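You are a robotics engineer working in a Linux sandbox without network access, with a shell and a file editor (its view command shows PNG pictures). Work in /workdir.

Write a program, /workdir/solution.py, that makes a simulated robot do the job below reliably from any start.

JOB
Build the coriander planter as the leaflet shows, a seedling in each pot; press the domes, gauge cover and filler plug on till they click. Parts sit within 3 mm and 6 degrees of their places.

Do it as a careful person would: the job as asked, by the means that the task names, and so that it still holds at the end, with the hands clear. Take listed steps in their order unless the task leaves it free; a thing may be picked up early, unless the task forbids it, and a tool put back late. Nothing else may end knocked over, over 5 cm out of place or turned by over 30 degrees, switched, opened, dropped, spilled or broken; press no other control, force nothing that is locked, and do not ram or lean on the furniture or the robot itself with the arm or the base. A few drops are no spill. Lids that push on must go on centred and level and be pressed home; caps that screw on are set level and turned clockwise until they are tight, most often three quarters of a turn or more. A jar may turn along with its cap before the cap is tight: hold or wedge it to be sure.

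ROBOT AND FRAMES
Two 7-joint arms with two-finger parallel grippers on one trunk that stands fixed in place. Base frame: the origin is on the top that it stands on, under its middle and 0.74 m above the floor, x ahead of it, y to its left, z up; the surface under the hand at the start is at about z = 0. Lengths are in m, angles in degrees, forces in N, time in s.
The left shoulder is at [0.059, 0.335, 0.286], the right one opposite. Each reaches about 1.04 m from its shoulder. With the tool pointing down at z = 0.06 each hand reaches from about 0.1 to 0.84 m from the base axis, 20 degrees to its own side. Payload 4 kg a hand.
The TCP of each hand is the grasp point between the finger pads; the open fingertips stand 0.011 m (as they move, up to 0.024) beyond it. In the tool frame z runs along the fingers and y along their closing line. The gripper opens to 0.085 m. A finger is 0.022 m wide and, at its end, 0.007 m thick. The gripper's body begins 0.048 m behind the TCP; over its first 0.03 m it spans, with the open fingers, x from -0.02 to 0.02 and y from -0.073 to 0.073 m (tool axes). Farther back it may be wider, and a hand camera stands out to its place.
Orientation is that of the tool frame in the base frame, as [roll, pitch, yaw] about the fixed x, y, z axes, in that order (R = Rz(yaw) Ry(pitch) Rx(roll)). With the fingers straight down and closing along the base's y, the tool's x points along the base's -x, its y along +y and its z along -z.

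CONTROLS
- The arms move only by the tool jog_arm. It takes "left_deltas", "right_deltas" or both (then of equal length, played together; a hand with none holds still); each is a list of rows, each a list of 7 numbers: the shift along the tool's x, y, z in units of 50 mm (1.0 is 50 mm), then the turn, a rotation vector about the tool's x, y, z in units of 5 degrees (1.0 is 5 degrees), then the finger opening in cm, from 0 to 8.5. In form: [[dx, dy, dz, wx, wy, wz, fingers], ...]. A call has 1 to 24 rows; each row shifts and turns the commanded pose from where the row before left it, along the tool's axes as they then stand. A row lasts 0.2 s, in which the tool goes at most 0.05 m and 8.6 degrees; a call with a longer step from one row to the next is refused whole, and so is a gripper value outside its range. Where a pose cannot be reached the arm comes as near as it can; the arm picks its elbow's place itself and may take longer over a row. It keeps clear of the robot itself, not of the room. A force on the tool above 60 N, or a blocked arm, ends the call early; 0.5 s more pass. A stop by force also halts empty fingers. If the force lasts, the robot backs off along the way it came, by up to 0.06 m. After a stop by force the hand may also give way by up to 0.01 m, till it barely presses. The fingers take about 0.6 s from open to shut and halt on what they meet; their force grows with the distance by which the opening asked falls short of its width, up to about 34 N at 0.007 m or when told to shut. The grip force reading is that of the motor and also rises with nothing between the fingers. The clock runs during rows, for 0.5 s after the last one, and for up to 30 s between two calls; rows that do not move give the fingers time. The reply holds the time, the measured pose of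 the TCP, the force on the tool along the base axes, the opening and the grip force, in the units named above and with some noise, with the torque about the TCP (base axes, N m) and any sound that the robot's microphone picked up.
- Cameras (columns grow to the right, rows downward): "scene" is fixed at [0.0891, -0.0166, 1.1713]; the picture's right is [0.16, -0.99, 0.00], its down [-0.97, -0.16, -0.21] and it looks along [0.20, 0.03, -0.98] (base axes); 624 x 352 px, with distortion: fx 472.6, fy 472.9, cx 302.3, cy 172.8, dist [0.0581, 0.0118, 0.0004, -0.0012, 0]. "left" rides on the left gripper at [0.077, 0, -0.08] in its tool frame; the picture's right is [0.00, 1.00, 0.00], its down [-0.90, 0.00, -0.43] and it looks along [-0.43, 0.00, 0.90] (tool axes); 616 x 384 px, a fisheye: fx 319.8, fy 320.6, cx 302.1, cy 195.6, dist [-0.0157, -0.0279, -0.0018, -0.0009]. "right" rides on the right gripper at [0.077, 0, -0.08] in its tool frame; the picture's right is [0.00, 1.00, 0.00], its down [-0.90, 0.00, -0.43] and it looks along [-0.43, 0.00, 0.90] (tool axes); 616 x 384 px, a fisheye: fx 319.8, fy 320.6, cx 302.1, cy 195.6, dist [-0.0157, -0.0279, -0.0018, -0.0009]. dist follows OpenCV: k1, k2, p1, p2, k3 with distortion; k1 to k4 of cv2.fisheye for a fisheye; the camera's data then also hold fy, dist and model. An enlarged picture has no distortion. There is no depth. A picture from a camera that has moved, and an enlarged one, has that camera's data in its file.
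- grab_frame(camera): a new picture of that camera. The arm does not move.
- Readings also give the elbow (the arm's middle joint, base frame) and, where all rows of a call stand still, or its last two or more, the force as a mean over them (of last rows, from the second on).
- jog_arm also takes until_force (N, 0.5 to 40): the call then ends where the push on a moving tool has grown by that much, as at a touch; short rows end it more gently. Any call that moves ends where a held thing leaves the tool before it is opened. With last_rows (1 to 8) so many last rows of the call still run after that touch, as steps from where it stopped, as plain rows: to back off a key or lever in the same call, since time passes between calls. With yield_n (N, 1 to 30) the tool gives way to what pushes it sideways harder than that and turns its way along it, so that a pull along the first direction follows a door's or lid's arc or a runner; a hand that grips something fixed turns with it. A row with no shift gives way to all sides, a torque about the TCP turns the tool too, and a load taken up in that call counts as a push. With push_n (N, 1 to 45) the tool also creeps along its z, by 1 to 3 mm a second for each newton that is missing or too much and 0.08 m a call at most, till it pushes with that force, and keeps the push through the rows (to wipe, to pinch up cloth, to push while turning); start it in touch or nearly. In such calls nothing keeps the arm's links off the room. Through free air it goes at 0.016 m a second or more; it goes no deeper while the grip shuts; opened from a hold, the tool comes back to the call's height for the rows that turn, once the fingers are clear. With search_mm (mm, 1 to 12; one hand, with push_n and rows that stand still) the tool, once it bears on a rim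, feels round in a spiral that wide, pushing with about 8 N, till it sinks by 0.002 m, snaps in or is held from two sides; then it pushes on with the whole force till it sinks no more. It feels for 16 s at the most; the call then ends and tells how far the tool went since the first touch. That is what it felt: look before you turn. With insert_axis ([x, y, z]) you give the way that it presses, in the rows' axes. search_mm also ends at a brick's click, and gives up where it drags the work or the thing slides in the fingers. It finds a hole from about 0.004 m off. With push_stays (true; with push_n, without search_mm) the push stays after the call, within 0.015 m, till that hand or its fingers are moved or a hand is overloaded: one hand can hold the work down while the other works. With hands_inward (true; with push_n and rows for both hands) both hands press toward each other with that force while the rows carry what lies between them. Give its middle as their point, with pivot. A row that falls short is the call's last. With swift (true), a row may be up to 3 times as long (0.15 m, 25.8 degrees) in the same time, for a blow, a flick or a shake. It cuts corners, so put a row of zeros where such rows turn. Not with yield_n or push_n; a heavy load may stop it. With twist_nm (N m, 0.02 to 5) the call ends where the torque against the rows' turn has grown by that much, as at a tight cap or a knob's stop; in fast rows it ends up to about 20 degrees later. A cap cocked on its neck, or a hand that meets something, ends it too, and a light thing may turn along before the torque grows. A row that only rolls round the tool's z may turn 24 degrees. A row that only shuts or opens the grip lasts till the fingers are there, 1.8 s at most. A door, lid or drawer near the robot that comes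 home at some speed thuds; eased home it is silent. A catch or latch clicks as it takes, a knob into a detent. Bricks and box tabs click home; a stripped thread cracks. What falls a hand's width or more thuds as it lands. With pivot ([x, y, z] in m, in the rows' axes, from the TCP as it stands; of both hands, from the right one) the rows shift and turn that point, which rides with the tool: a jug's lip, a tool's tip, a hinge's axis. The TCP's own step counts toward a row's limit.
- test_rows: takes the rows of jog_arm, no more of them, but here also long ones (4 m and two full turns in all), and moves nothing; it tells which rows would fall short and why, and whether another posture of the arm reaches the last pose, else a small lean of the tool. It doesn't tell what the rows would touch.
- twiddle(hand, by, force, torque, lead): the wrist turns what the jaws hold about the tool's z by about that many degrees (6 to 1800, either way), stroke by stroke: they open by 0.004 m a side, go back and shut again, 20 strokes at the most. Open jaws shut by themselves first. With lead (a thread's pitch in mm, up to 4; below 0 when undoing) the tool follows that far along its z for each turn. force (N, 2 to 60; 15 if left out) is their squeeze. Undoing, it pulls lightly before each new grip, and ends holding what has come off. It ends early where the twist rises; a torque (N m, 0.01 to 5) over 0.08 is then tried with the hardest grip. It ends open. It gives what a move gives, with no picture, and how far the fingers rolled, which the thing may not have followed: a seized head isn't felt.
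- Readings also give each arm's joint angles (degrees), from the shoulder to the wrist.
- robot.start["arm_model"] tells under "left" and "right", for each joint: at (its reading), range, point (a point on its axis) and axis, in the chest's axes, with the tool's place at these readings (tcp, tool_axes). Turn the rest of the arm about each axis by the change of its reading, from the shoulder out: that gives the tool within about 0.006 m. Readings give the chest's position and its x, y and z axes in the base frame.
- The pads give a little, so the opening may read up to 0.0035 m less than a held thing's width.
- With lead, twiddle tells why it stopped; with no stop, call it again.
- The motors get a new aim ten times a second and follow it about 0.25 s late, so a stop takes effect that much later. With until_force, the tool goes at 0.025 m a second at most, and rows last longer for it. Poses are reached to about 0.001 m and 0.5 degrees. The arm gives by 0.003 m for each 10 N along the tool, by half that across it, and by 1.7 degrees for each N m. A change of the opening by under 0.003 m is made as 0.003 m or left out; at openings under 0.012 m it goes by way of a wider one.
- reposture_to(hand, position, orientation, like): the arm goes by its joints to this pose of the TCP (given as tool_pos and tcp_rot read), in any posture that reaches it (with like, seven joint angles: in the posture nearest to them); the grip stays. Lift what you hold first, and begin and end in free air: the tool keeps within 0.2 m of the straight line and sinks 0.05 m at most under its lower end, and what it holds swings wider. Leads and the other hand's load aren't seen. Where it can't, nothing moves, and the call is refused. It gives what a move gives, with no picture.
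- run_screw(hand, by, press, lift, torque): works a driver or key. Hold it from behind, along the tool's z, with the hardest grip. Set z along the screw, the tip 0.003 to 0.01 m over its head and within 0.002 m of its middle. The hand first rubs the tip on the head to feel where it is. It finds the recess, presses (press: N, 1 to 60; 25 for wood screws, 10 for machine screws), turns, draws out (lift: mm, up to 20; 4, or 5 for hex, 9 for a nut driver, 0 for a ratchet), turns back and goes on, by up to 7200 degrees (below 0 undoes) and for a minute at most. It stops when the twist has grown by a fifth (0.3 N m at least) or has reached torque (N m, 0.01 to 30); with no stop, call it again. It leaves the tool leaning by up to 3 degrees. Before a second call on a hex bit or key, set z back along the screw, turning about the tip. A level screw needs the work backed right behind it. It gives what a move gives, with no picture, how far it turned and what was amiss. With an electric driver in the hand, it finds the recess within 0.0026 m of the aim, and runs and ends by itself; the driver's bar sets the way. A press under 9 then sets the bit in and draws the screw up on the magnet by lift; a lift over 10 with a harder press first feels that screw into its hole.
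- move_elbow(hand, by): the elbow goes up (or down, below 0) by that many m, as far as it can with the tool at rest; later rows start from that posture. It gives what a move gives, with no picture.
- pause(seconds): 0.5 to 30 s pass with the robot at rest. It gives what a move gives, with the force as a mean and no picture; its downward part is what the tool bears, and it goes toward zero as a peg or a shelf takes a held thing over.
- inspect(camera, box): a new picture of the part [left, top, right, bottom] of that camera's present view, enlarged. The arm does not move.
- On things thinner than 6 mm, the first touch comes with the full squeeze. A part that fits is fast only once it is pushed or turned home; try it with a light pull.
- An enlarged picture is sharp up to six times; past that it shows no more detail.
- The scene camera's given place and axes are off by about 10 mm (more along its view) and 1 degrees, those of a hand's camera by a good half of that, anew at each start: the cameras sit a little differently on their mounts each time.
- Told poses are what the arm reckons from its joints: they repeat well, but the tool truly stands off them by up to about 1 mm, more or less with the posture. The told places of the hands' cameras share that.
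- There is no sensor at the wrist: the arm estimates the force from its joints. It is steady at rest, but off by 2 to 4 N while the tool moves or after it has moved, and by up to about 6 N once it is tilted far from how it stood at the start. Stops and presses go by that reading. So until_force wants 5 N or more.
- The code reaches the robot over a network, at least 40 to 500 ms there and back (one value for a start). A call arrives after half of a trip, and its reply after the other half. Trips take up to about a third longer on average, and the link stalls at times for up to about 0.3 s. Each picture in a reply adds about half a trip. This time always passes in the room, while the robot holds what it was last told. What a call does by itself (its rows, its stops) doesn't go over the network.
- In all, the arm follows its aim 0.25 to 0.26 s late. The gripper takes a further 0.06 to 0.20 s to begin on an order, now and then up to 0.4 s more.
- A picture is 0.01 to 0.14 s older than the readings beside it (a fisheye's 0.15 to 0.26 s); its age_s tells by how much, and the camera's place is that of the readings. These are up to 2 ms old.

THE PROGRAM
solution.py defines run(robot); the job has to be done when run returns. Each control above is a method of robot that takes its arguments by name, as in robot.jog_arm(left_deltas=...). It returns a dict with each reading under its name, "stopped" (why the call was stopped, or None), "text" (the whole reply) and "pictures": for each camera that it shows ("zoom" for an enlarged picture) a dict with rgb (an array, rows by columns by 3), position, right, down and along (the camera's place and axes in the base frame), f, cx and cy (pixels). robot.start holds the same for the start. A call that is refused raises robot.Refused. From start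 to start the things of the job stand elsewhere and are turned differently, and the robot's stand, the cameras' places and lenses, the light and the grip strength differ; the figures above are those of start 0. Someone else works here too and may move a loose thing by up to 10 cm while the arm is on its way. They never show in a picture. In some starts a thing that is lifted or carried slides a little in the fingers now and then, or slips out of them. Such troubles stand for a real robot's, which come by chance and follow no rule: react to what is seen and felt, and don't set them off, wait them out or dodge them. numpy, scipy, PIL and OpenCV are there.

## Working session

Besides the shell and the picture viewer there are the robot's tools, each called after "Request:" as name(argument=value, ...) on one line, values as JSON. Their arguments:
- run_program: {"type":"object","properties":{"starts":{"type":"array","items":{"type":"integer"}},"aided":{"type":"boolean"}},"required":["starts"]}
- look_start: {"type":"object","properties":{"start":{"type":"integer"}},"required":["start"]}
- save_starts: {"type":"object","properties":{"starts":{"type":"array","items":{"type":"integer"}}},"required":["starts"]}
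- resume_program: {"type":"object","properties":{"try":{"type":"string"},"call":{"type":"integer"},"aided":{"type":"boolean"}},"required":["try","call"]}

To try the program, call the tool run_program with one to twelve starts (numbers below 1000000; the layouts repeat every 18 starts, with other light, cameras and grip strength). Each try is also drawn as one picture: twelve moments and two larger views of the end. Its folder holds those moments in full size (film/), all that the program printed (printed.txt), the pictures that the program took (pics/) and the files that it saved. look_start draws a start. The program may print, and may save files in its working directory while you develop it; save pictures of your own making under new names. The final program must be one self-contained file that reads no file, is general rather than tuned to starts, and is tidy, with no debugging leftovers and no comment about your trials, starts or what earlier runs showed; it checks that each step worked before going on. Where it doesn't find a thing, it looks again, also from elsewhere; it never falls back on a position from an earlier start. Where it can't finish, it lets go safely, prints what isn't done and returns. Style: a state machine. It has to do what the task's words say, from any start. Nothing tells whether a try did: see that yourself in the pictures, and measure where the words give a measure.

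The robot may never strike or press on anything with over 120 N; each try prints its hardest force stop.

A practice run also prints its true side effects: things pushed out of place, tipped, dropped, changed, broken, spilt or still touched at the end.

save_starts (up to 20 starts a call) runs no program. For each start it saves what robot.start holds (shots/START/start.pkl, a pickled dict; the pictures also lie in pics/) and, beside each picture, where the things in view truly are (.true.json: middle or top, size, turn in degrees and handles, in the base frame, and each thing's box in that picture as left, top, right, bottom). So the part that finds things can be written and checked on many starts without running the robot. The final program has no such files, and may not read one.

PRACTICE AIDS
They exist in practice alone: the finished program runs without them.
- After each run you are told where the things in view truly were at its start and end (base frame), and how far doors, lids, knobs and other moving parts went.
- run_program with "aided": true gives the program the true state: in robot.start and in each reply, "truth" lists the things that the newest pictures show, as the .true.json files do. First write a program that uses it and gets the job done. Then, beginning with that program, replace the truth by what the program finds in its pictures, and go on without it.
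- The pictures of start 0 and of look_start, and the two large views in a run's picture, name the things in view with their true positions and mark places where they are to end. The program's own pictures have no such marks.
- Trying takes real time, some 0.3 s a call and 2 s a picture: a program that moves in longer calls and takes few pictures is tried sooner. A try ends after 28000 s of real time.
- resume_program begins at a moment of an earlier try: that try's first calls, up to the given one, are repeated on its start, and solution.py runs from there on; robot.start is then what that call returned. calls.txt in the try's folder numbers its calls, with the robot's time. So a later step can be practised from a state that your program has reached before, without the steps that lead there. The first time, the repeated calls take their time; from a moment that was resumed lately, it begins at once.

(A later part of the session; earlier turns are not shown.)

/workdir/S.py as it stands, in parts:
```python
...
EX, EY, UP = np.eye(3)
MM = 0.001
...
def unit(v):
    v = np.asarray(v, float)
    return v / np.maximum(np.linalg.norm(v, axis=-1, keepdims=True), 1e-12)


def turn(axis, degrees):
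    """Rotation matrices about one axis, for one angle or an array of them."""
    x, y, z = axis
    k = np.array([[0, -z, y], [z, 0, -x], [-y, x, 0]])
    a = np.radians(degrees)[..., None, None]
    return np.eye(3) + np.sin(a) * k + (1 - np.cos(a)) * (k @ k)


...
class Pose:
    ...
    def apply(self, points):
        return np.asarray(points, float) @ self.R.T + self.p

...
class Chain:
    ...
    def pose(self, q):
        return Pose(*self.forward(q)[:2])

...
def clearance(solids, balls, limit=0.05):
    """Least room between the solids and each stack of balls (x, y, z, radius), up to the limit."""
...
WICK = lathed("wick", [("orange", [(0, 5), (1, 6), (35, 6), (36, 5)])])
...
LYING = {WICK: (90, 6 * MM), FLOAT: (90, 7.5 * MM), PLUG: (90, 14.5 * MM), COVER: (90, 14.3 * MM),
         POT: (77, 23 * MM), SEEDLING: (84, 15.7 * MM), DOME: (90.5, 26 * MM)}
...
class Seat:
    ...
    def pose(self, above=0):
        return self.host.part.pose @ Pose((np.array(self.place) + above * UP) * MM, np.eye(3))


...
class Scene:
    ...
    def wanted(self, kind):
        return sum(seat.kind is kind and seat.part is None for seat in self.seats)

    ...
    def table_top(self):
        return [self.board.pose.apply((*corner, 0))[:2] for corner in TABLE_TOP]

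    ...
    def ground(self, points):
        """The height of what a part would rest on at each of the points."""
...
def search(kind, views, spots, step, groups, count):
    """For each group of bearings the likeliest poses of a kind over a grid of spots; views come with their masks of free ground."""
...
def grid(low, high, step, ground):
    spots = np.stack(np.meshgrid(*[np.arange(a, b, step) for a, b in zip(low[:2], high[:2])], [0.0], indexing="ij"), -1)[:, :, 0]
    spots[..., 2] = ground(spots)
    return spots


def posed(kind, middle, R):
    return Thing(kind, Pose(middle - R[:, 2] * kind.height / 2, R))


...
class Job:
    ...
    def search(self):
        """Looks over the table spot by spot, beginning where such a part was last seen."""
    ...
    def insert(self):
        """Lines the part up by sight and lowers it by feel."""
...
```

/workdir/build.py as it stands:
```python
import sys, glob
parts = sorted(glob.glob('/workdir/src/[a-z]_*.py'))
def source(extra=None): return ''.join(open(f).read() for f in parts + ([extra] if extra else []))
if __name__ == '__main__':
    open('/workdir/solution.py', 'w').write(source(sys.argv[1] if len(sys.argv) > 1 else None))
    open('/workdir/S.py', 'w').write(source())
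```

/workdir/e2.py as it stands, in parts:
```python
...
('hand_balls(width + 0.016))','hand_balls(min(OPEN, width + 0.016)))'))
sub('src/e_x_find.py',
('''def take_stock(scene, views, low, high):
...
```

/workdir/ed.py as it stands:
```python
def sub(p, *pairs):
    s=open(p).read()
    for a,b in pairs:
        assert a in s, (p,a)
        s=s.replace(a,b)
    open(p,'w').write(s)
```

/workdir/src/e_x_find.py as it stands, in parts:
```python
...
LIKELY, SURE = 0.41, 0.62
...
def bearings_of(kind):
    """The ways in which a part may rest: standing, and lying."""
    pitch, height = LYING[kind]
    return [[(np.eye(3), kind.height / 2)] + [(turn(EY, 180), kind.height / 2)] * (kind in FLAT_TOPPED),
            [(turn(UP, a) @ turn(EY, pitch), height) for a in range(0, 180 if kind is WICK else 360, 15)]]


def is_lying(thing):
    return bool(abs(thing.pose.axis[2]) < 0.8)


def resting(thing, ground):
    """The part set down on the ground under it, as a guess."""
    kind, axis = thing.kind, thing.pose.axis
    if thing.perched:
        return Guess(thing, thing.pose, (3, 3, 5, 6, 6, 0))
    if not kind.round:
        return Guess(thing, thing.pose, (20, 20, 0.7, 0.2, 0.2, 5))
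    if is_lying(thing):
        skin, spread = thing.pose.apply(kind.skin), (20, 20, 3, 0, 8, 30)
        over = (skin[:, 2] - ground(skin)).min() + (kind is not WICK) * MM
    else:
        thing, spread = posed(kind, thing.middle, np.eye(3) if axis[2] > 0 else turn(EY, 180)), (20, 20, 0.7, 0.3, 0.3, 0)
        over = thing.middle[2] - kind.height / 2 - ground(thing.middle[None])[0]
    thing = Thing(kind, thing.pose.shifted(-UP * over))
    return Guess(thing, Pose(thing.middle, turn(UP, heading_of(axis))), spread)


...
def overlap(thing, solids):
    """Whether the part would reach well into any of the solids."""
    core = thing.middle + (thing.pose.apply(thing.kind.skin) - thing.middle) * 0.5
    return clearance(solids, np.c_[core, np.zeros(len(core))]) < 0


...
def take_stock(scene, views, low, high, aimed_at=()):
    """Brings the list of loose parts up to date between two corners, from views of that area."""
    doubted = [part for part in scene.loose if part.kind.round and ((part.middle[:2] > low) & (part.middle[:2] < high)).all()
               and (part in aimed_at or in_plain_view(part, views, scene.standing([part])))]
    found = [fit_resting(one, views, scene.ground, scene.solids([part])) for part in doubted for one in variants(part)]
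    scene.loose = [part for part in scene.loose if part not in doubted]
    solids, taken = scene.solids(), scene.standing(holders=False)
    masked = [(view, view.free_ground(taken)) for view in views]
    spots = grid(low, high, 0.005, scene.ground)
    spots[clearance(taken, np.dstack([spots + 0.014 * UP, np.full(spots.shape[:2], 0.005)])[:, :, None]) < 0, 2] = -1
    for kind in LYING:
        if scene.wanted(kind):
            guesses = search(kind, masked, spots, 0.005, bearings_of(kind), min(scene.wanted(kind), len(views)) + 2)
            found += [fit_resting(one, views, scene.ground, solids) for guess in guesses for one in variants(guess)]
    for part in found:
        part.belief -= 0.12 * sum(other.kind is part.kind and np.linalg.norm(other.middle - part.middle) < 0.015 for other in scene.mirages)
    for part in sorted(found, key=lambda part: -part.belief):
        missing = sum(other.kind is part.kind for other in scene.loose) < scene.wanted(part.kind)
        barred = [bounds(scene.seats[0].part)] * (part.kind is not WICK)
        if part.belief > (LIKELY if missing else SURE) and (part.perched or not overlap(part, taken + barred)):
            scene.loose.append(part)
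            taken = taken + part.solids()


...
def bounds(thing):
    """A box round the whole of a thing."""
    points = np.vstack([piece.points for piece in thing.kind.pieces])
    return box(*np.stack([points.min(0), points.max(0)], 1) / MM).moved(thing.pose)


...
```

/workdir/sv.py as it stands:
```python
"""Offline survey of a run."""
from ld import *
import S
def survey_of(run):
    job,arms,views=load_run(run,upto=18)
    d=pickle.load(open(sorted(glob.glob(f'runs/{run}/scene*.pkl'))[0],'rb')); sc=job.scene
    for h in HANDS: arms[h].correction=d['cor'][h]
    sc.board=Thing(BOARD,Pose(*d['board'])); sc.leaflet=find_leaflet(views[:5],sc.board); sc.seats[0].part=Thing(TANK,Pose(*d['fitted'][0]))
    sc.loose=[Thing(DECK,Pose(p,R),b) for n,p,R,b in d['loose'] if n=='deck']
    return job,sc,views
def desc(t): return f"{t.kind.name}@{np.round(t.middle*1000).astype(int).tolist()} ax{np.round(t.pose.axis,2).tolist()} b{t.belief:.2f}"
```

View /workdir/tmp/a.jpg

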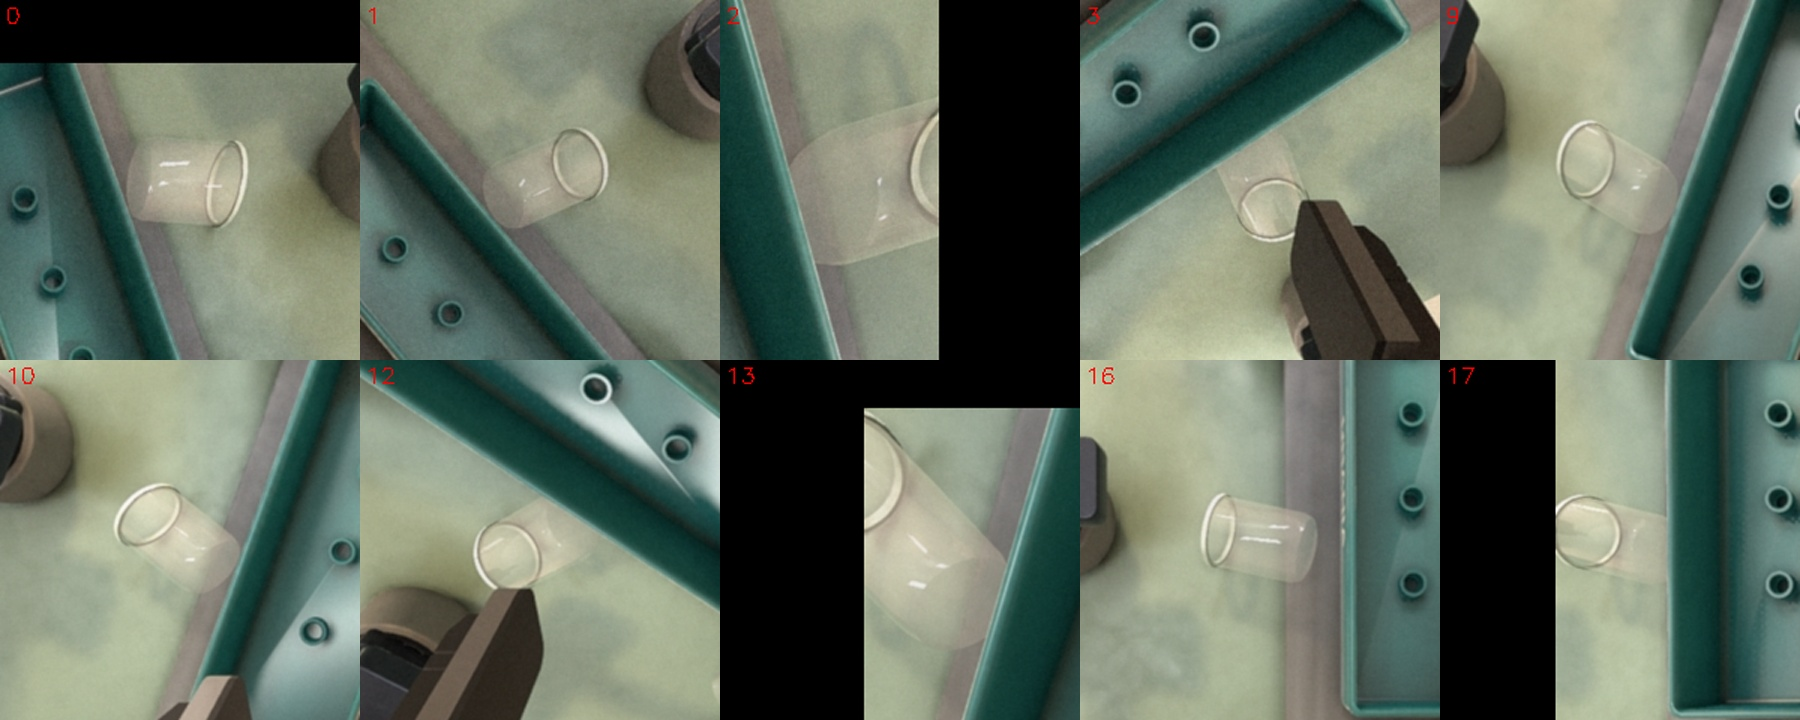

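```bash
cd /workdir && export OMP_NUM_THREADS=1 && python3 - <<'E'
from ed import sub
sub('src/e_x_find.py',
('''def resting(thing, ground):
    """The part set down on the ground under it, as a guess."""
''','''def air_under(thing, ground):
    skin = thing.pose.apply(thing.kind.skin)
    return (skin[:, 2] - ground(skin)).min()


def resting(thing, ground):
    """The part set down on the ground under it, as a guess."""
'''),
('''        skin, spread = thing.pose.apply(kind.skin), (20, 20, 3, 0, 8, 30)
        over = (skin[:, 2] - ground(skin)).min() + (kind is not WICK) * MM
''','''        if np.ptp(ground(thing.pose.apply(kind.skin))) > MM:
            tipped = [posed(kind, thing.middle, R @ thing.pose.R) for R in turn(unit(np.cross(UP, axis)), np.arange(-20, 21, 2.0))]
            thing = max(tipped, key=lambda one: air_under(one, ground))
        over, spread = air_under(thing, ground) + (kind is not WICK) * MM, (20, 20, 3, 0, 8, 30)
'''),
('''    spots = grid(low, high, 0.005, scene.ground)
    spots[clearance(taken, np.dstack([spots + 0.014 * UP, np.full(spots.shape[:2], 0.005)])[:, :, None]) < 0, 2] = -1
    for kind in LYING:
        if scene.wanted(kind):
            guesses = search(kind, masked, spots, 0.005, bearings_of(kind), min(scene.wanted(kind), len(views)) + 2)
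''','''    barred = {kind: [bounds(scene.leaflet)] + [bounds(scene.seats[0].part)] * (kind is not WICK) for kind in LYING}
    for kind in LYING:
        if scene.wanted(kind):
            spots = grid(low, high, 0.005, scene.ground)
            probes = np.insert(spots + 0.014 * UP, 3, 0.005, -1)[:, :, None]
            spots[clearance(taken + barred[kind], probes) < 0, 2] = -1
            guesses = search(kind, masked, spots, 0.005, bearings_of(kind), 2 + min(2 * scene.wanted(kind), len(views)))
'''),
('''        barred = [bounds(scene.seats[0].part)] * (part.kind is not WICK)
        if part.belief > (LIKELY if missing else SURE) and (part.perched or not overlap(part, taken + barred)):
''','''        if part.belief > (LIKELY if missing else SURE) and (part.perched or not overlap(part, taken + barred[part.kind])):
'''))
E
python3 build.py x_debug.py
cat > t39.py <<'E'
from sv import *
import sys
for run in sys.argv[1:]:
    job,sc,views=survey_of(run); t=time.time()
    take_stock(sc,views[5:9]+views[14:18],*sc.table_top())
    print(run,f'{time.time()-t:.0f}s',' | '.join(k.name+' '+' '.join(f'{p.belief:.2f}'+('L' if is_lying(p) else '')+(str(np.round(p.middle*1000).astype(int).tolist()) if p.belief<0.6 else '') for p in sc.loose if p.kind is k) for k in LYING),flush=True)
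E
ls runs | tail -30; (timeout 550 python3 t39.py 020_start57 020_start55 020_start58 020_start60 > tmp/o1.txt 2>&1 &) ; timeout 550 python3 t39.py 020_start61 020_start63 020_start64 020_start65; sleep 10; cat tmp/o1.txt
```

```text
013_start18
013_start19
013_start21
013_start22
013_start24
013_start25
014_start18
014_start19
014_start21
014_start22
014_start24
014_start25
015_start21
016_start21
017_start22
018_start22
019_start36
019_start37
019_start39
019_start40
019_start42
019_start43
020_start55
020_start57
020_start58
020_start60
020_start61
020_start63
020_start64
020_start65
020_start61 21s wick 0.93 0.86 0.85 0.77 | float 0.78 | filler plug 0.77 | gauge cover 0.78L | pot 0.88 0.85 0.85 0.83 | seedling 0.88 0.87 0.85 0.75 | dome 0.96 0.91L 0.89L 0.78L
020_start63 20s wick 0.89 0.83 0.73 0.70 | float 0.73 | filler plug 0.75 | gauge cover 0.97L | pot 0.96L 0.91L 0.86 0.84 | seedling 0.87 0.85 0.80 0.68 | dome 0.80L 0.79L 0.74L 0.49L[122, -188, 26]
020_start64 21s wick 0.97 0.96 0.93 0.72 | float 0.78 | filler plug 0.66 | gauge cover 0.86L | pot 0.89 0.84 0.83 0.75L | seedling 0.95L 0.81 0.75 0.62 | dome 0.93L 0.93L 0.86L 0.56L[10, -154, 26]
020_start65 20s wick 0.88 0.83 0.83 0.75 | float 0.73 | filler plug 0.72 | gauge cover 0.75L | pot 0.82 0.73 0.68 | seedling 0.85L 0.65 0.61 0.52[335, 408, 40] | dome 0.91L 0.86L 0.86L 0.74L
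020_start57 22s wick 0.93 0.91 0.88 0.88 | float 0.63 | filler plug 0.77 | gauge cover 0.56L[151, -239, 13] | pot 0.85 0.82 0.81 0.70L | seedling 0.89L 0.83L 0.81 0.70 | dome 0.90L 0.88L 0.87L 0.65L
020_start55 20s wick 0.94 0.89 0.89 0.63 | float 0.78 | filler plug 0.75 | gauge cover 0.82L | pot 0.88 0.83 0.79 0.66L | seedling 0.87 0.84L 0.83 0.79 | dome 0.91L 0.91 0.82L 0.71L
020_start58 21s wick 0.69 0.68 0.66 0.57[202, -256, 30] | float 0.67 | filler plug 0.56[358, -491, 24] | gauge cover 0.77L | pot 0.78 0.76 0.73 0.71L | seedling 0.71 0.70 0.57L[144, 23, 13] 0.57[339, 164, 40] | dome 0.72 0.68 0.58L[185, -459, 36] 0.54L[391, -311, 38]
020_start60 19s wick 0.96 0.95 0.86 0.75 | float 0.76 | filler plug 0.80 | gauge cover 0.83L | pot 0.98 0.81L 0.81 0.75 | seedling 0.91L 0.88L 0.78L 0.75 | dome 0.92L 0.92L 0.85L 0.44L[162, -385, 26]
```

Request:
run_program(starts=[56,59,62,66,67,68,69,70,71,75,82])

```text
start 56: the program ran to its end; ended at 1696 s after 798 calls; force stops 0; side effects: none; picture: runs/021_start56/film.png
truly, at the start (base frame, m): planter deck middle [0.405, -0.035, 0.028], turned -90.0 degrees; clay wick middle [0.296, -0.289, 0.03], turned 11.0 degrees; plant pot middle [0.08, 0.231, 0.023], turned -116.0 degrees; coriander seedling middle [0.235, 0.236, 0.059], turned -127.0 degrees; clay wick middle [0.251, -0.399, 0.03], turned -24.0 degrees; plant pot middle [0.463, 0.448, 0.023], turned -4.0 degrees; coriander seedling middle [0.227, 0.312, 0.059], turned -76.0 degrees; clay wick middle [0.306, -0.332, 0.03], turned -90.0 degrees; plant pot middle [0.351, 0.225, 0.038], turned -90.0 degrees; coriander seedling middle [0.277, 0.18, 0.059], turned 176.0 degrees; clay wick middle [0.293, -0.37, 0.03], turned -34.0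 degrees; plant pot middle [0.472, 0.238, 0.038], turned -167.0 degrees; coriander seedling middle [0.386, 0.384, 0.059], turned -33.0 degrees; gauge float middle [0.22, -0.42, 0.067], turned -90.0 degrees; plant dome middle [0.229, -0.277, 0.038], turned 134.0 degrees; plant dome middle [0.089, -0.469, 0.026], turned -152.0 degrees
truly, at the end (base frame, m): planter deck middle [0.24, -0.035, 0.09], turned -90.0 degrees; clay wick middle [0.241, 0.025, 0.036], turned 12.0 degrees; plant pot middle [0.239, -0.107, 0.077], turned -103.0 degrees; coriander seedling middle [0.241, -0.043, 0.102], turned -146.0 degrees; clay wick middle [0.241, -0.041, 0.036], turned 142.0 degrees; plant pot middle [0.241, -0.042, 0.077], turned -99.0 degrees; coriander seedling middle [0.239, -0.107, 0.102], turned -98.0 degrees; clay wick middle [0.24, 0.092, 0.036], turned -1.0 degrees; plant pot middle [0.24, 0.026, 0.077], turned -125.0 degrees; coriander seedling middle [0.24, 0.027, 0.102], turned 155.0 degrees; clay wick middle [0.24, -0.106, 0.036], turned 87.0 degrees; plant pot middle [0.239, 0.091, 0.077], turned 173.0 degrees; coriander seedling middle [0.239, 0.092, 0.102], turned -112.0 degrees; gauge float middle [0.265, -0.171, 0.073], turned -24.0 degrees; plant dome middle [0.239, 0.091, 0.13], turned -148.0 degrees; plant dome middle [0.24, 0.026, 0.13], turned -166.0 degrees
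grasp: the right hand lost its part
reset: the left arm finds no clear way
grasp: the right hand lost its part
The planter is built.

start 59: the program ran to its end; ended at 800 s after 399 calls; force stops 0; side effects: none; picture: runs/021_start59/film.png
truly, at the start (base frame, m): planter deck middle [0.455, 0.015, 0.028], turned -90.0 degrees; clay wick middle [0.268, -0.25, 0.03], turned 36.0 degrees; plant pot middle [0.137, 0.357, 0.023], turned -84.0 degrees; coriander seedling middle [0.128, 0.185, 0.018], turned 91.0 degrees; clay wick middle [0.172, -0.044, 0.006], turned 90.0 degrees; plant pot middle [0.424, 0.491, 0.023], turned -3.0 degrees; coriander seedling middle [0.462, 0.36, 0.059], turned 52.0 degrees; clay wick middle [0.248, -0.22, 0.03], turned -139.0 degrees; plant pot middle [0.379, 0.306, 0.038], turned 160.0 degrees; coriander seedling middle [0.347, 0.38, 0.059], turned 180.0 degrees; clay wick middle [0.297, -0.339, 0.03], turned 75.0 degrees; plant pot middle [0.275, 0.369, 0.038], turned 92.0 degrees; coriander seedling middle [0.481, 0.216, 0.059], turned -177.0 degrees; gauge float middle [0.27, -0.37, 0.067], turned -90.0 degrees; plant dome middle [0.443, -0.248, 0.038], turned 103.0 degrees; plant dome middle [0.148, -0.33, 0.026], turned -160.0 degrees
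truly, at the end (base frame, m): planter deck middle [0.29, 0.068, 0.09], turned 90.0 degrees; clay wick middle [0.29, 0.074, 0.036], turned 31.0 degrees; plant pot middle [0.137, 0.357, 0.023], turned -84.0 degrees; coriander seedling middle [0.128, 0.185, 0.018], turned 91.0 degrees; clay wick middle [0.291, -0.057, 0.036], turned 116.0 degrees; plant pot middle [0.424, 0.491, 0.023], turned -3.0 degrees; coriander seedling middle [0.462, 0.36, 0.059], turned 52.0 degrees; clay wick middle [0.29, 0.141, 0.036], turned -147.0 degrees; plant pot middle [0.379, 0.306, 0.038], turned 160.0 degrees; coriander seedling middle [0.347, 0.38, 0.059], turned 180.0 degrees; clay wick middle [0.291, 0.009, 0.036], turned 103.0 degrees; plant pot middle [0.275, 0.369, 0.038], turned 92.0 degrees; coriander seedling middle [0.481, 0.216, 0.059], turned -177.0 degrees; gauge float middle [0.265, 0.203, 0.067], turned 77.0 degrees; plant dome middle [0.443, -0.248, 0.038], turned 103.0 degrees; plant dome middle [0.148, -0.33, 0.026], turned -160.0 degrees
grasp: the left arm finds no way to the wick
choose: no wick can be taken
choose: no wick can be taken
grasp: the right arm finds no way to the wick
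choose: no wick can be taken
reset: the spot for the wick is not free
grasp: the right arm finds no way to the wick
choose: no wick can be taken
insert: the float does not land
grasp: the gauge cover is not where it was seen
Not fitted: gauge cover, pot, pot, pot, pot, seedling, seedling, seedling, seedling, dome, dome, dome, dome

start 62: the program ran to its end; ended at 1646 s after 831 calls; force stops 0; side effects: none; picture: runs/021_start62/film.png
truly, at the start (base frame, m): planter deck middle [0.405, -0.085, 0.028], turned -90.0 degrees; clay wick middle [0.128, -0.229, 0.018], turned -110.0 degrees; plant pot middle [0.149, 0.184, 0.038], turned 47.0 degrees; coriander seedling middle [0.216, 0.351, 0.047], turned 169.0 degrees; clay wick middle [0.319, -0.131, 0.03], turned 134.0 degrees; plant pot middle [0.081, -0.033, 0.023], turned -88.0 degrees; coriander seedling middle [0.246, 0.21, 0.059], turned 78.0 degrees; clay wick middle [0.359, -0.495, 0.03], turned -106.0 degrees; plant pot middle [0.343, 0.258, 0.038], turned -2.0 degrees; coriander seedling middle [0.392, 0.4, 0.018], turned -1.0 degrees; clay wick middle [0.154, -0.325, 0.03], turned 92.0 degrees; plant pot middle [0.473, 0.185, 0.038], turned -84.0 degrees; coriander seedling middle [0.311, 0.332, 0.059], turned 9.0 degrees; gauge float middle [0.22, -0.47, 0.067], turned -90.0 degrees; plant dome middle [0.277, -0.482, 0.038], turned -38.0 degrees; plant dome middle [0.216, -0.319, 0.038], turned 157.0 degrees
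truly, at the end (base frame, m): planter deck middle [0.241, -0.085, 0.09], turned -90.0 degrees; clay wick middle [0.241, -0.09, 0.036], turned 28.0 degrees; plant pot middle [0.24, -0.09, 0.077], turned 7.0 degrees; coriander seedling middle [0.24, -0.091, 0.102], turned 149.0 degrees; clay wick middle [0.24, -0.024, 0.036], turned 169.0 degrees; plant pot middle [0.241, -0.157, 0.077], turned -126.0 degrees; coriander seedling middle [0.243, 0.042, 0.102], turned 91.0 degrees; clay wick middle [0.241, 0.041, 0.036], turned 90.0 degrees; plant pot middle [0.242, -0.024, 0.077], turned -58.0 degrees; coriander seedling middle [0.241, -0.157, 0.102], turned -91.0 degrees; clay wick middle [0.241, -0.156, 0.036], turned -118.0 degrees; plant pot middle [0.242, 0.043, 0.077], turned -110.0 degrees; coriander seedling middle [0.243, -0.024, 0.102], turned -95.0 degrees; gauge float middle [0.264, -0.22, 0.073], turned -81.0 degrees; plant dome middle [0.241, -0.157, 0.13], turned -50.0 degrees; plant dome middle [0.242, -0.024, 0.13], turned -60.0 degrees
reset: the spot for the wick is not free
grasp: the fingers missed the filler plug
insert: the dome does not go in
The planter is built.

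start 66: the program ran to its end; ended at 1492 s after 730 calls; force stops 0; side effects: none; picture: runs/021_start66/film.png
truly, at the start (base frame, m): planter deck middle [0.437, 0.045, 0.028], turned 84.0 degrees; clay wick middle [0.401, -0.31, 0.03], turned 138.0 degrees; plant pot middle [0.138, 0.304, 0.023], turned 114.0 degrees; coriander seedling middle [0.474, 0.288, 0.059], turned 13.0 degrees; clay wick middle [0.223, -0.377, 0.03], turned -140.0 degrees; plant pot middle [0.134, 0.196, 0.023], turned -88.0 degrees; coriander seedling middle [0.397, 0.451, 0.047], turned -85.0 degrees; clay wick middle [0.206, -0.309, 0.03], turned 47.0 degrees; plant pot middle [0.313, 0.258, 0.038], turned 52.0 degrees; coriander seedling middle [0.401, 0.37, 0.059], turned -90.0 degrees; clay wick middle [0.289, -0.335, 0.03], turned 108.0 degrees; plant pot middle [0.314, 0.402, 0.038], turned 106.0 degrees; coriander seedling middle [0.598, 0.326, 0.018], turned 68.0 degrees; gauge float middle [0.27, -0.37, 0.067], turned -90.0 degrees; plant dome middle [0.199, -0.247, 0.038], turned 46.0 degrees; plant dome middle [0.394, -0.238, 0.038], turned 80.0 degrees
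truly, at the end (base frame, m): planter deck middle [0.29, 0.015, 0.09], turned -90.0 degrees; clay wick middle [0.29, 0.142, 0.036], turned -155.0 degrees; plant pot middle [0.288, -0.056, 0.077], turned -91.0 degrees; coriander seedling middle [0.29, 0.141, 0.102], turned -41.0 degrees; clay wick middle [0.291, -0.057, 0.036], turned -109.0 degrees; plant pot middle [0.288, 0.008, 0.077], turned 16.0 degrees; coriander seedling middle [0.289, 0.009, 0.102], turned -156.0 degrees; clay wick middle [0.291, 0.075, 0.036], turned 93.0 degrees; plant pot middle [0.29, 0.141, 0.077], turned 5.0 degrees; coriander seedling middle [0.29, 0.075, 0.102], turned -158.0 degrees; clay wick middle [0.291, 0.009, 0.036], turned 132.0 degrees; plant pot middle [0.29, 0.074, 0.077], turned 29.0 degrees; coriander seedling middle [0.286, -0.057, 0.102], turned 25.0 degrees; gauge float middle [0.313, -0.121, 0.073], turned 14.0 degrees; plant dome middle [0.288, -0.056, 0.13], turned -166.0 degrees; plant dome middle [0.29, 0.074, 0.13], turned -148.0 degrees
The planter is built.

start 67: the program ran to its end; ended at 1355 s after 719 calls; force stops 0; side effects: none; picture: runs/021_start67/film.png
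truly, at the start (base frame, m): planter deck middle [0.455, -0.135, 0.028], turned -90.0 degrees; clay wick middle [0.54, -0.378, 0.018], turned 128.0 degrees; plant pot middle [0.131, 0.06, 0.023], turned -95.0 degrees; coriander seedling middle [0.112, 0.194, 0.018], turned -88.0 degrees; clay wick middle [0.418, -0.457, 0.03], turned -107.0 degrees; plant pot middle [0.25, 0.262, 0.038], turned -23.0 degrees; coriander seedling middle [0.549, 0.238, 0.047], turned -84.0 degrees; clay wick middle [0.464, -0.333, 0.03], turned 176.0 degrees; plant pot middle [0.437, 0.323, 0.023], turned -40.0 degrees; coriander seedling middle [0.496, 0.358, 0.018], turned -178.0 degrees; clay wick middle [0.526, -0.428, 0.03], turned 148.0 degrees; plant pot middle [0.484, 0.125, 0.038], turned -90.0 degrees; coriander seedling middle [0.179, 0.302, 0.047], turned 101.0 degrees; gauge float middle [0.27, -0.52, 0.067], turned -90.0 degrees; plant dome middle [0.097, -0.128, 0.026], turned 160.0 degrees; plant dome middle [0.32, -0.404, 0.038], turned -14.0 degrees
truly, at the end (base frame, m): planter deck middle [0.29, -0.134, 0.09], turned -90.0 degrees; clay wick middle [0.29, -0.141, 0.036], turned 158.0 degrees; plant pot middle [0.291, -0.205, 0.077], turned -46.0 degrees; coriander seedling middle [0.292, -0.204, 0.102], turned -8.0 degrees; clay wick middle [0.29, -0.207, 0.036], turned -102.0 degrees; plant pot middle [0.29, -0.074, 0.077], turned -89.0 degrees; coriander seedling middle [0.292, -0.009, 0.102], turned -131.0 degrees; clay wick middle [0.29, -0.008, 0.036], turned -158.0 degrees; plant pot middle [0.29, -0.142, 0.077], turned 72.0 degrees; coriander seedling middle [0.29, -0.142, 0.102], turned -1.0 degrees; clay wick middle [0.291, -0.074, 0.036], turned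 -133.0 degrees; plant pot middle [0.291, -0.008, 0.077], turned -141.0 degrees; coriander seedling middle [0.29, -0.075, 0.102], turned 65.0 degrees; gauge float middle [0.315, -0.27, 0.073], turned -11.0 degrees; plant dome middle [0.291, -0.205, 0.13], turned 173.0 degrees; plant dome middle [0.29, -0.074, 0.13], turned 49.0 degrees
The planter is built.

start 68: the program ran to its end; ended at 1945 s after 909 calls; force stops 0; side effects: none; picture: runs/021_start68/film.png
truly, at the start (base frame, m): planter deck middle [0.455, 0.015, 0.028], turned -90.0 degrees; clay wick middle [0.392, -0.225, 0.03], turned 143.0 degrees; plant pot middle [0.134, 0.392, 0.023], turned -90.0 degrees; coriander seedling middle [0.503, 0.264, 0.059], turned 77.0 degrees; clay wick middle [0.17, -0.052, 0.018], turned -107.0 degrees; plant pot middle [0.194, 0.256, 0.038], turned -118.0 degrees; coriander seedling middle [0.445, 0.224, 0.059], turned 10.0 degrees; clay wick middle [0.158, -0.163, 0.006], turned 85.0 degrees; plant pot middle [0.524, 0.396, 0.038], turned 100.0 degrees; coriander seedling middle [0.404, 0.452, 0.047], turned -77.0 degrees; clay wick middle [0.381, -0.383, 0.03], turned -39.0 degrees; plant pot middle [0.399, 0.365, 0.038], turned 74.0 degrees; coriander seedling middle [0.341, 0.233, 0.059], turned -87.0 degrees; gauge float middle [0.27, -0.37, 0.067], turned -90.0 degrees; plant dome middle [0.165, -0.402, 0.033], turned 96.0 degrees; plant dome middle [0.174, -0.235, 0.034], turned -95.0 degrees
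truly, at the end (base frame, m): planter deck middle [0.29, 0.015, 0.09], turned -90.0 degrees; clay wick middle [0.291, 0.009, 0.036], turned 176.0 degrees; plant pot middle [0.288, -0.058, 0.077], turned 126.0 degrees; coriander seedling middle [0.287, -0.06, 0.102], turned 15.0 degrees; clay wick middle [0.291, 0.075, 0.036], turned -98.0 degrees; plant pot middle [0.292, 0.008, 0.077], turned -126.0 degrees; coriander seedling middle [0.291, 0.007, 0.102], turned -20.0 degrees; clay wick middle [0.29, -0.056, 0.036], turned -150.0 degrees; plant pot middle [0.289, 0.075, 0.077], turned 20.0 degrees; coriander seedling middle [0.287, 0.074, 0.102], turned -159.0 degrees; clay wick middle [0.291, 0.141, 0.036], turned 8.0 degrees; plant pot middle [0.29, 0.141, 0.077], turned 26.0 degrees; coriander seedling middle [0.291, 0.14, 0.102], turned -110.0 degrees; gauge float middle [0.314, -0.121, 0.073], turned -13.0 degrees; plant dome middle [0.29, 0.141, 0.13], turned -155.0 degrees; plant dome middle [0.288, -0.058, 0.13], turned -13.0 degrees
grasp: the left arm finds no way to the wick
grasp: the left arm finds no way to the wick
choose: no wick can be taken
grasp: the left arm finds no way to the wick
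grasp: there is no room to take the dome this way
grasp: the fingers missed the pot
grasp: the pot is not where it was seen
grasp: the pot is not where it was seen
The planter is built.

start 69: the program ran to its end; ended at 1270 s after 663 calls; force stops 0; side effects: none; picture: runs/021_start69/film.png
truly, at the start (base frame, m): planter deck middle [0.455, -0.085, 0.028], turned -90.0 degrees; clay wick middle [0.235, -0.291, 0.03], turned -172.0 degrees; plant pot middle [0.195, 0.152, 0.038], turned -83.0 degrees; coriander seedling middle [0.12, 0.034, 0.018], turned -93.0 degrees; clay wick middle [0.317, -0.28, 0.03], turned 180.0 degrees; plant pot middle [0.214, 0.333, 0.038], turned -65.0 degrees; coriander seedling middle [0.25, 0.219, 0.059], turned 118.0 degrees; clay wick middle [0.285, -0.424, 0.03], turned 41.0 degrees; plant pot middle [0.429, 0.167, 0.038], turned -74.0 degrees; coriander seedling middle [0.51, 0.35, 0.047], turned -95.0 degrees; clay wick middle [0.451, -0.306, 0.03], turned 114.0 degrees; plant pot middle [0.298, 0.393, 0.023], turned 47.0 degrees; coriander seedling middle [0.442, 0.255, 0.059], turned -31.0 degrees; gauge float middle [0.27, -0.47, 0.067], turned -90.0 degrees; plant dome middle [0.231, -0.354, 0.038], turned -52.0 degrees; plant dome middle [0.318, -0.335, 0.051], turned -90.0 degrees
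truly, at the end (base frame, m): planter deck middle [0.291, -0.085, 0.09], turned -90.0 degrees; clay wick middle [0.291, -0.157, 0.036], turned -142.0 degrees; plant pot middle [0.292, -0.025, 0.077], turned -152.0 degrees; coriander seedling middle [0.291, -0.157, 0.102], turned 137.0 degrees; plant pot middle [0.291, -0.093, 0.077], turned -148.0 degrees; coriander seedling middle [0.291, -0.094, 0.102], turned 96.0 degrees; clay wick middle [0.291, -0.024, 0.036], turned 127.0 degrees; plant pot middle [0.29, 0.04, 0.077], turned -101.0 degrees; coriander seedling middle [0.291, -0.026, 0.102], turned -143.0 degrees; clay wick middle [0.29, 0.041, 0.036], turned -154.0 degrees; plant pot middle [0.29, -0.157, 0.077], turned -129.0 degrees; coriander seedling middle [0.291, 0.041, 0.102], turned -63.0 degrees; gauge float middle [0.315, -0.221, 0.073], turned 0.0 degrees; plant dome middle [0.29, -0.157, 0.13], turned 89.0 degrees; plant dome middle [0.29, 0.04, 0.13], turned -24.0 degrees; plant dome middle [0.292, -0.025, 0.13], turned -43.0 degrees
reset: the right hand lost its part
The planter is built.

start 70: the program ran to its end; ended at 391 s after 233 calls; force stops 0; side effects: none; picture: runs/021_start70/film.png
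truly, at the start (base frame, m): planter deck middle [0.455, 0.015, 0.028], turned -90.0 degrees; clay wick middle [0.346, -0.418, 0.018], turned -180.0 degrees; plant pot middle [0.129, 0.265, 0.023], turned 62.0 degrees; coriander seedling middle [0.195, 0.129, 0.059], turned 102.0 degrees; clay wick middle [0.206, -0.344, 0.03], turned -130.0 degrees; plant pot middle [0.318, 0.275, 0.038], turned -90.0 degrees; coriander seedling middle [0.505, 0.347, 0.059], turned -2.0 degrees; clay wick middle [0.353, -0.319, 0.03], turned 172.0 degrees; plant pot middle [0.488, 0.256, 0.038], turned -89.0 degrees; coriander seedling middle [0.265, 0.497, 0.018], turned -173.0 degrees; clay wick middle [0.452, -0.185, 0.03], turned -29.0 degrees; plant pot middle [0.39, 0.364, 0.038], turned -178.0 degrees; coriander seedling middle [0.124, 0.417, 0.018], turned 87.0 degrees; gauge float middle [0.27, -0.37, 0.067], turned -90.0 degrees; plant dome middle [0.515, -0.527, 0.026], turned 129.0 degrees; plant dome middle [0.07, -0.233, 0.026], turned 172.0 degrees
truly, at the end (base frame, m): planter deck middle [0.293, 0.067, 0.061], turned 95.0 degrees; clay wick middle [0.146, 0.028, 0.032], turned -49.0 degrees; plant pot middle [0.129, 0.265, 0.023], turned 62.0 degrees; coriander seedling middle [0.011, 0.064, 0.018], turned 96.0 degrees; clay wick middle [0.208, -0.088, 0.038], turned -77.0 degrees; plant pot middle [0.318, 0.275, 0.038], turned -90.0 degrees; coriander seedling middle [0.505, 0.347, 0.059], turned -1.0 degrees; clay wick middle [0.177, -0.03, 0.035], turned -86.0 degrees; plant pot middle [0.488, 0.256, 0.038], turned -89.0 degrees; coriander seedling middle [0.265, 0.497, 0.018], turned -173.0 degrees; clay wick middle [0.115, 0.086, 0.03], turned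 -6.0 degrees; plant pot middle [0.39, 0.364, 0.038], turned -178.0 degrees; coriander seedling middle [0.124, 0.417, 0.018], turned 87.0 degrees; gauge float middle [0.27, -0.37, 0.067], turned -90.0 degrees; plant dome middle [0.515, -0.527, 0.026], turned 129.0 degrees; plant dome middle [0.07, -0.233, 0.026], turned 172.0 degrees
verify: the deck is not home
approach: the deck is not seen clearly
approach: the deck is not seen clearly
approach: the deck is not seen clearly
approach: the deck is not seen clearly
approach: the deck is not seen clearly
approach: the deck is not seen clearly
approach: the deck is not seen clearly
approach: the deck is not seen clearly
approach: the deck is not seen clearly
Not fitted: deck, float, filler plug, gauge cover, pot, pot, pot, pot, seedling, seedling, seedling, seedling, dome, dome, dome, dome

start 71: the program ran to its end; ended at 1732 s after 874 calls; force stops 0; side effects: none; picture: runs/021_start71/film.png
truly, at the start (base frame, m): planter deck middle [0.455, 0.015, 0.028], turned -90.0 degrees; clay wick middle [0.504, -0.3, 0.03], turned -154.0 degrees; plant pot middle [0.263, 0.253, 0.038], turned 158.0 degrees; coriander seedling middle [0.171, 0.247, 0.047], turned 77.0 degrees; clay wick middle [0.174, -0.31, 0.018], turned 138.0 degrees; plant pot middle [0.498, 0.479, 0.023], turned 5.0 degrees; coriander seedling middle [0.318, 0.433, 0.059], turned 127.0 degrees; clay wick middle [0.331, -0.437, 0.006], turned 9.0 degrees; plant pot middle [0.373, 0.294, 0.038], turned -30.0 degrees; coriander seedling middle [0.416, 0.504, 0.018], turned 177.0 degrees; clay wick middle [0.493, -0.397, 0.03], turned 3.0 degrees; plant pot middle [0.496, 0.234, 0.038], turned -104.0 degrees; coriander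 seedling middle [0.226, 0.374, 0.059], turned -110.0 degrees; gauge float middle [0.27, -0.37, 0.067], turned -90.0 degrees; plant dome middle [0.188, -0.253, 0.038], turned 57.0 degrees; plant dome middle [0.37, -0.24, 0.038], turned -152.0 degrees
truly, at the end (base frame, m): planter deck middle [0.29, 0.015, 0.09], turned -90.0 degrees; clay wick middle [0.291, 0.142, 0.036], turned -58.0 degrees; plant pot middle [0.291, 0.008, 0.077], turned 160.0 degrees; coriander seedling middle [0.29, 0.077, 0.102], turned 21.0 degrees; clay wick middle [0.29, -0.057, 0.036], turned 155.0 degrees; plant pot middle [0.291, -0.058, 0.077], turned 40.0 degrees; coriander seedling middle [0.293, 0.14, 0.102], turned 33.0 degrees; clay wick middle [0.291, 0.009, 0.036], turned 6.0 degrees; plant pot middle [0.29, 0.076, 0.077], turned -59.0 degrees; coriander seedling middle [0.292, -0.06, 0.102], turned -72.0 degrees; clay wick middle [0.291, 0.076, 0.036], turned 82.0 degrees; plant pot middle [0.291, 0.139, 0.077], turned -142.0 degrees; coriander seedling middle [0.29, 0.007, 0.102], turned 161.0 degrees; gauge float middle [0.315, -0.122, 0.073], turned 32.0 degrees; plant dome middle [0.29, 0.076, 0.13], turned 126.0 degrees; plant dome middle [0.291, 0.008, 0.13], turned -166.0 degrees
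grasp: the right arm finds no way to the wick
grasp: there is no room to take the wick this way
grasp: the right arm finds no way to the wick
grasp: the left arm finds no way to the wick
grasp: there is no room to take the wick this way
grasp: the right arm finds no way to the wick
grasp: the left arm finds no way to the wick
grasp: there is no room to take the gauge cover this way
The planter is built.

start 75: the program ran to its end; ended at 1510 s after 742 calls; force stops 0; side effects: none; picture: runs/021_start75/film.png
truly, at the start (base frame, m): planter deck middle [0.455, 0.015, 0.028], turned -90.0 degrees; clay wick middle [0.385, -0.181, 0.03], turned 104.0 degrees; plant pot middle [0.313, 0.488, 0.023], turned 23.0 degrees; coriander seedling middle [0.175, 0.18, 0.047], turned -77.0 degrees; clay wick middle [0.173, -0.361, 0.018], turned 36.0 degrees; plant pot middle [0.278, 0.298, 0.038], turned 47.0 degrees; coriander seedling middle [0.459, 0.371, 0.059], turned -90.0 degrees; clay wick middle [0.356, -0.421, 0.018], turned -128.0 degrees; plant pot middle [0.391, 0.303, 0.038], turned -108.0 degrees; coriander seedling middle [0.129, 0.26, 0.018], turned -92.0 degrees; clay wick middle [0.377, -0.115, 0.03], turned 45.0 degrees; plant pot middle [0.484, 0.275, 0.038], turned -90.0 degrees; coriander seedling middle [0.592, 0.398, 0.018], turned -92.0 degrees; gauge float middle [0.27, -0.37, 0.067], turned -90.0 degrees; plant dome middle [0.447, -0.341, 0.038], turned 106.0 degrees; plant dome middle [0.174, -0.025, 0.035], turned 76.0 degrees
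truly, at the end (base frame, m): planter deck middle [0.29, 0.015, 0.09], turned -90.0 degrees; clay wick middle [0.291, 0.075, 0.036], turned 160.0 degrees; plant pot middle [0.289, -0.059, 0.077], turned -113.0 degrees; coriander seedling middle [0.289, 0.074, 0.102], turned -63.0 degrees; plant pot middle [0.289, 0.007, 0.077], turned -4.0 degrees; coriander seedling middle [0.288, 0.142, 0.102], turned -154.0 degrees; plant pot middle [0.289, 0.075, 0.077], turned -135.0 degrees; coriander seedling middle [0.29, -0.059, 0.102], turned 25.0 degrees; clay wick middle [0.291, 0.009, 0.036], turned 82.0 degrees; plant pot middle [0.289, 0.141, 0.077], turned -128.0 degrees; coriander seedling middle [0.29, 0.009, 0.102], turned 146.0 degrees; plant dome middle [0.289, 0.141, 0.13], turned 87.0 degrees; plant dome middle [0.289, -0.059, 0.13], turned 70.0 degrees; plant dome middle [0.289, 0.007, 0.13], turned -144.0 degrees; plant dome middle [0.289, 0.075, 0.13], turned 117.0 degrees; gauge cover middle [0.314, -0.121, 0.113], turned 66.0 degrees
The planter is built.

start 82: the program ran to its end; ended at 679 s after 344 calls; force stops 0; side effects: none; picture: runs/021_start82/film.png
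truly, at the start (base frame, m): planter deck middle [0.401, -0.059, 0.028], turned 81.0 degrees; clay wick middle [0.34, -0.282, 0.03], turned 141.0 degrees; plant pot middle [0.081, 0.082, 0.023], turned 84.0 degrees; coriander seedling middle [0.07, 0.249, 0.018], turned 73.0 degrees; clay wick middle [0.228, -0.392, 0.03], turned 115.0 degrees; plant pot middle [0.251, 0.227, 0.038], turned 85.0 degrees; coriander seedling middle [0.313, 0.317, 0.059], turned -179.0 degrees; clay wick middle [0.498, -0.492, 0.018], turned 12.0 degrees; plant pot middle [0.226, 0.141, 0.038], turned -25.0 degrees; coriander seedling middle [0.391, 0.354, 0.047], turned -81.0 degrees; clay wick middle [0.151, -0.468, 0.03], turned 92.0 degrees; plant pot middle [0.442, 0.199, 0.038], turned 27.0 degrees; coriander seedling middle [0.152, 0.176, 0.059], turned -94.0 degrees; gauge float middle [0.22, -0.47, 0.067], turned -90.0 degrees; plant dome middle [0.309, -0.608, 0.026], turned -102.0 degrees; plant dome middle [0.008, -0.159, 0.026], turned -178.0 degrees
truly, at the end (base frame, m): planter deck middle [0.239, -0.085, 0.09], turned -91.0 degrees; clay wick middle [0.24, -0.025, 0.036], turned -165.0 degrees; plant pot middle [0.081, 0.082, 0.023], turned 84.0 degrees; coriander seedling middle [0.07, 0.249, 0.018], turned 73.0 degrees; clay wick middle [0.239, -0.158, 0.036], turned 98.0 degrees; plant pot middle [0.251, 0.227, 0.038], turned 85.0 degrees; coriander seedling middle [0.313, 0.317, 0.059], turned -179.0 degrees; clay wick middle [0.24, 0.041, 0.036], turned 119.0 degrees; plant pot middle [0.226, 0.141, 0.038], turned -25.0 degrees; coriander seedling middle [0.391, 0.354, 0.047], turned -81.0 degrees; clay wick middle [0.238, -0.091, 0.036], turned -175.0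 degrees; plant pot middle [0.442, 0.199, 0.038], turned 27.0 degrees; coriander seedling middle [0.152, 0.176, 0.059], turned -94.0 degrees; gauge float middle [0.261, -0.221, 0.073], turned -40.0 degrees; plant dome middle [0.309, -0.608, 0.026], turned -102.0 degrees; plant dome middle [0.008, -0.159, 0.026], turned -178.0 degrees
survey: the deck is not seen clearly
insert: the filler plug does not go in
reset: the left arm finds no clear way
reset: the left arm finds no clear way
reset: the left arm finds no clear way
reset: the left arm finds no clear way
reset: the left arm finds no clear way
reset: the left arm finds no clear way
reset: the left arm finds no clear way
reset: the left arm finds no clear way
Not fitted: filler plug, gauge cover, pot, pot, pot, pot, seedling, seedling, seedling, seedling, dome, dome, dome, dome
```

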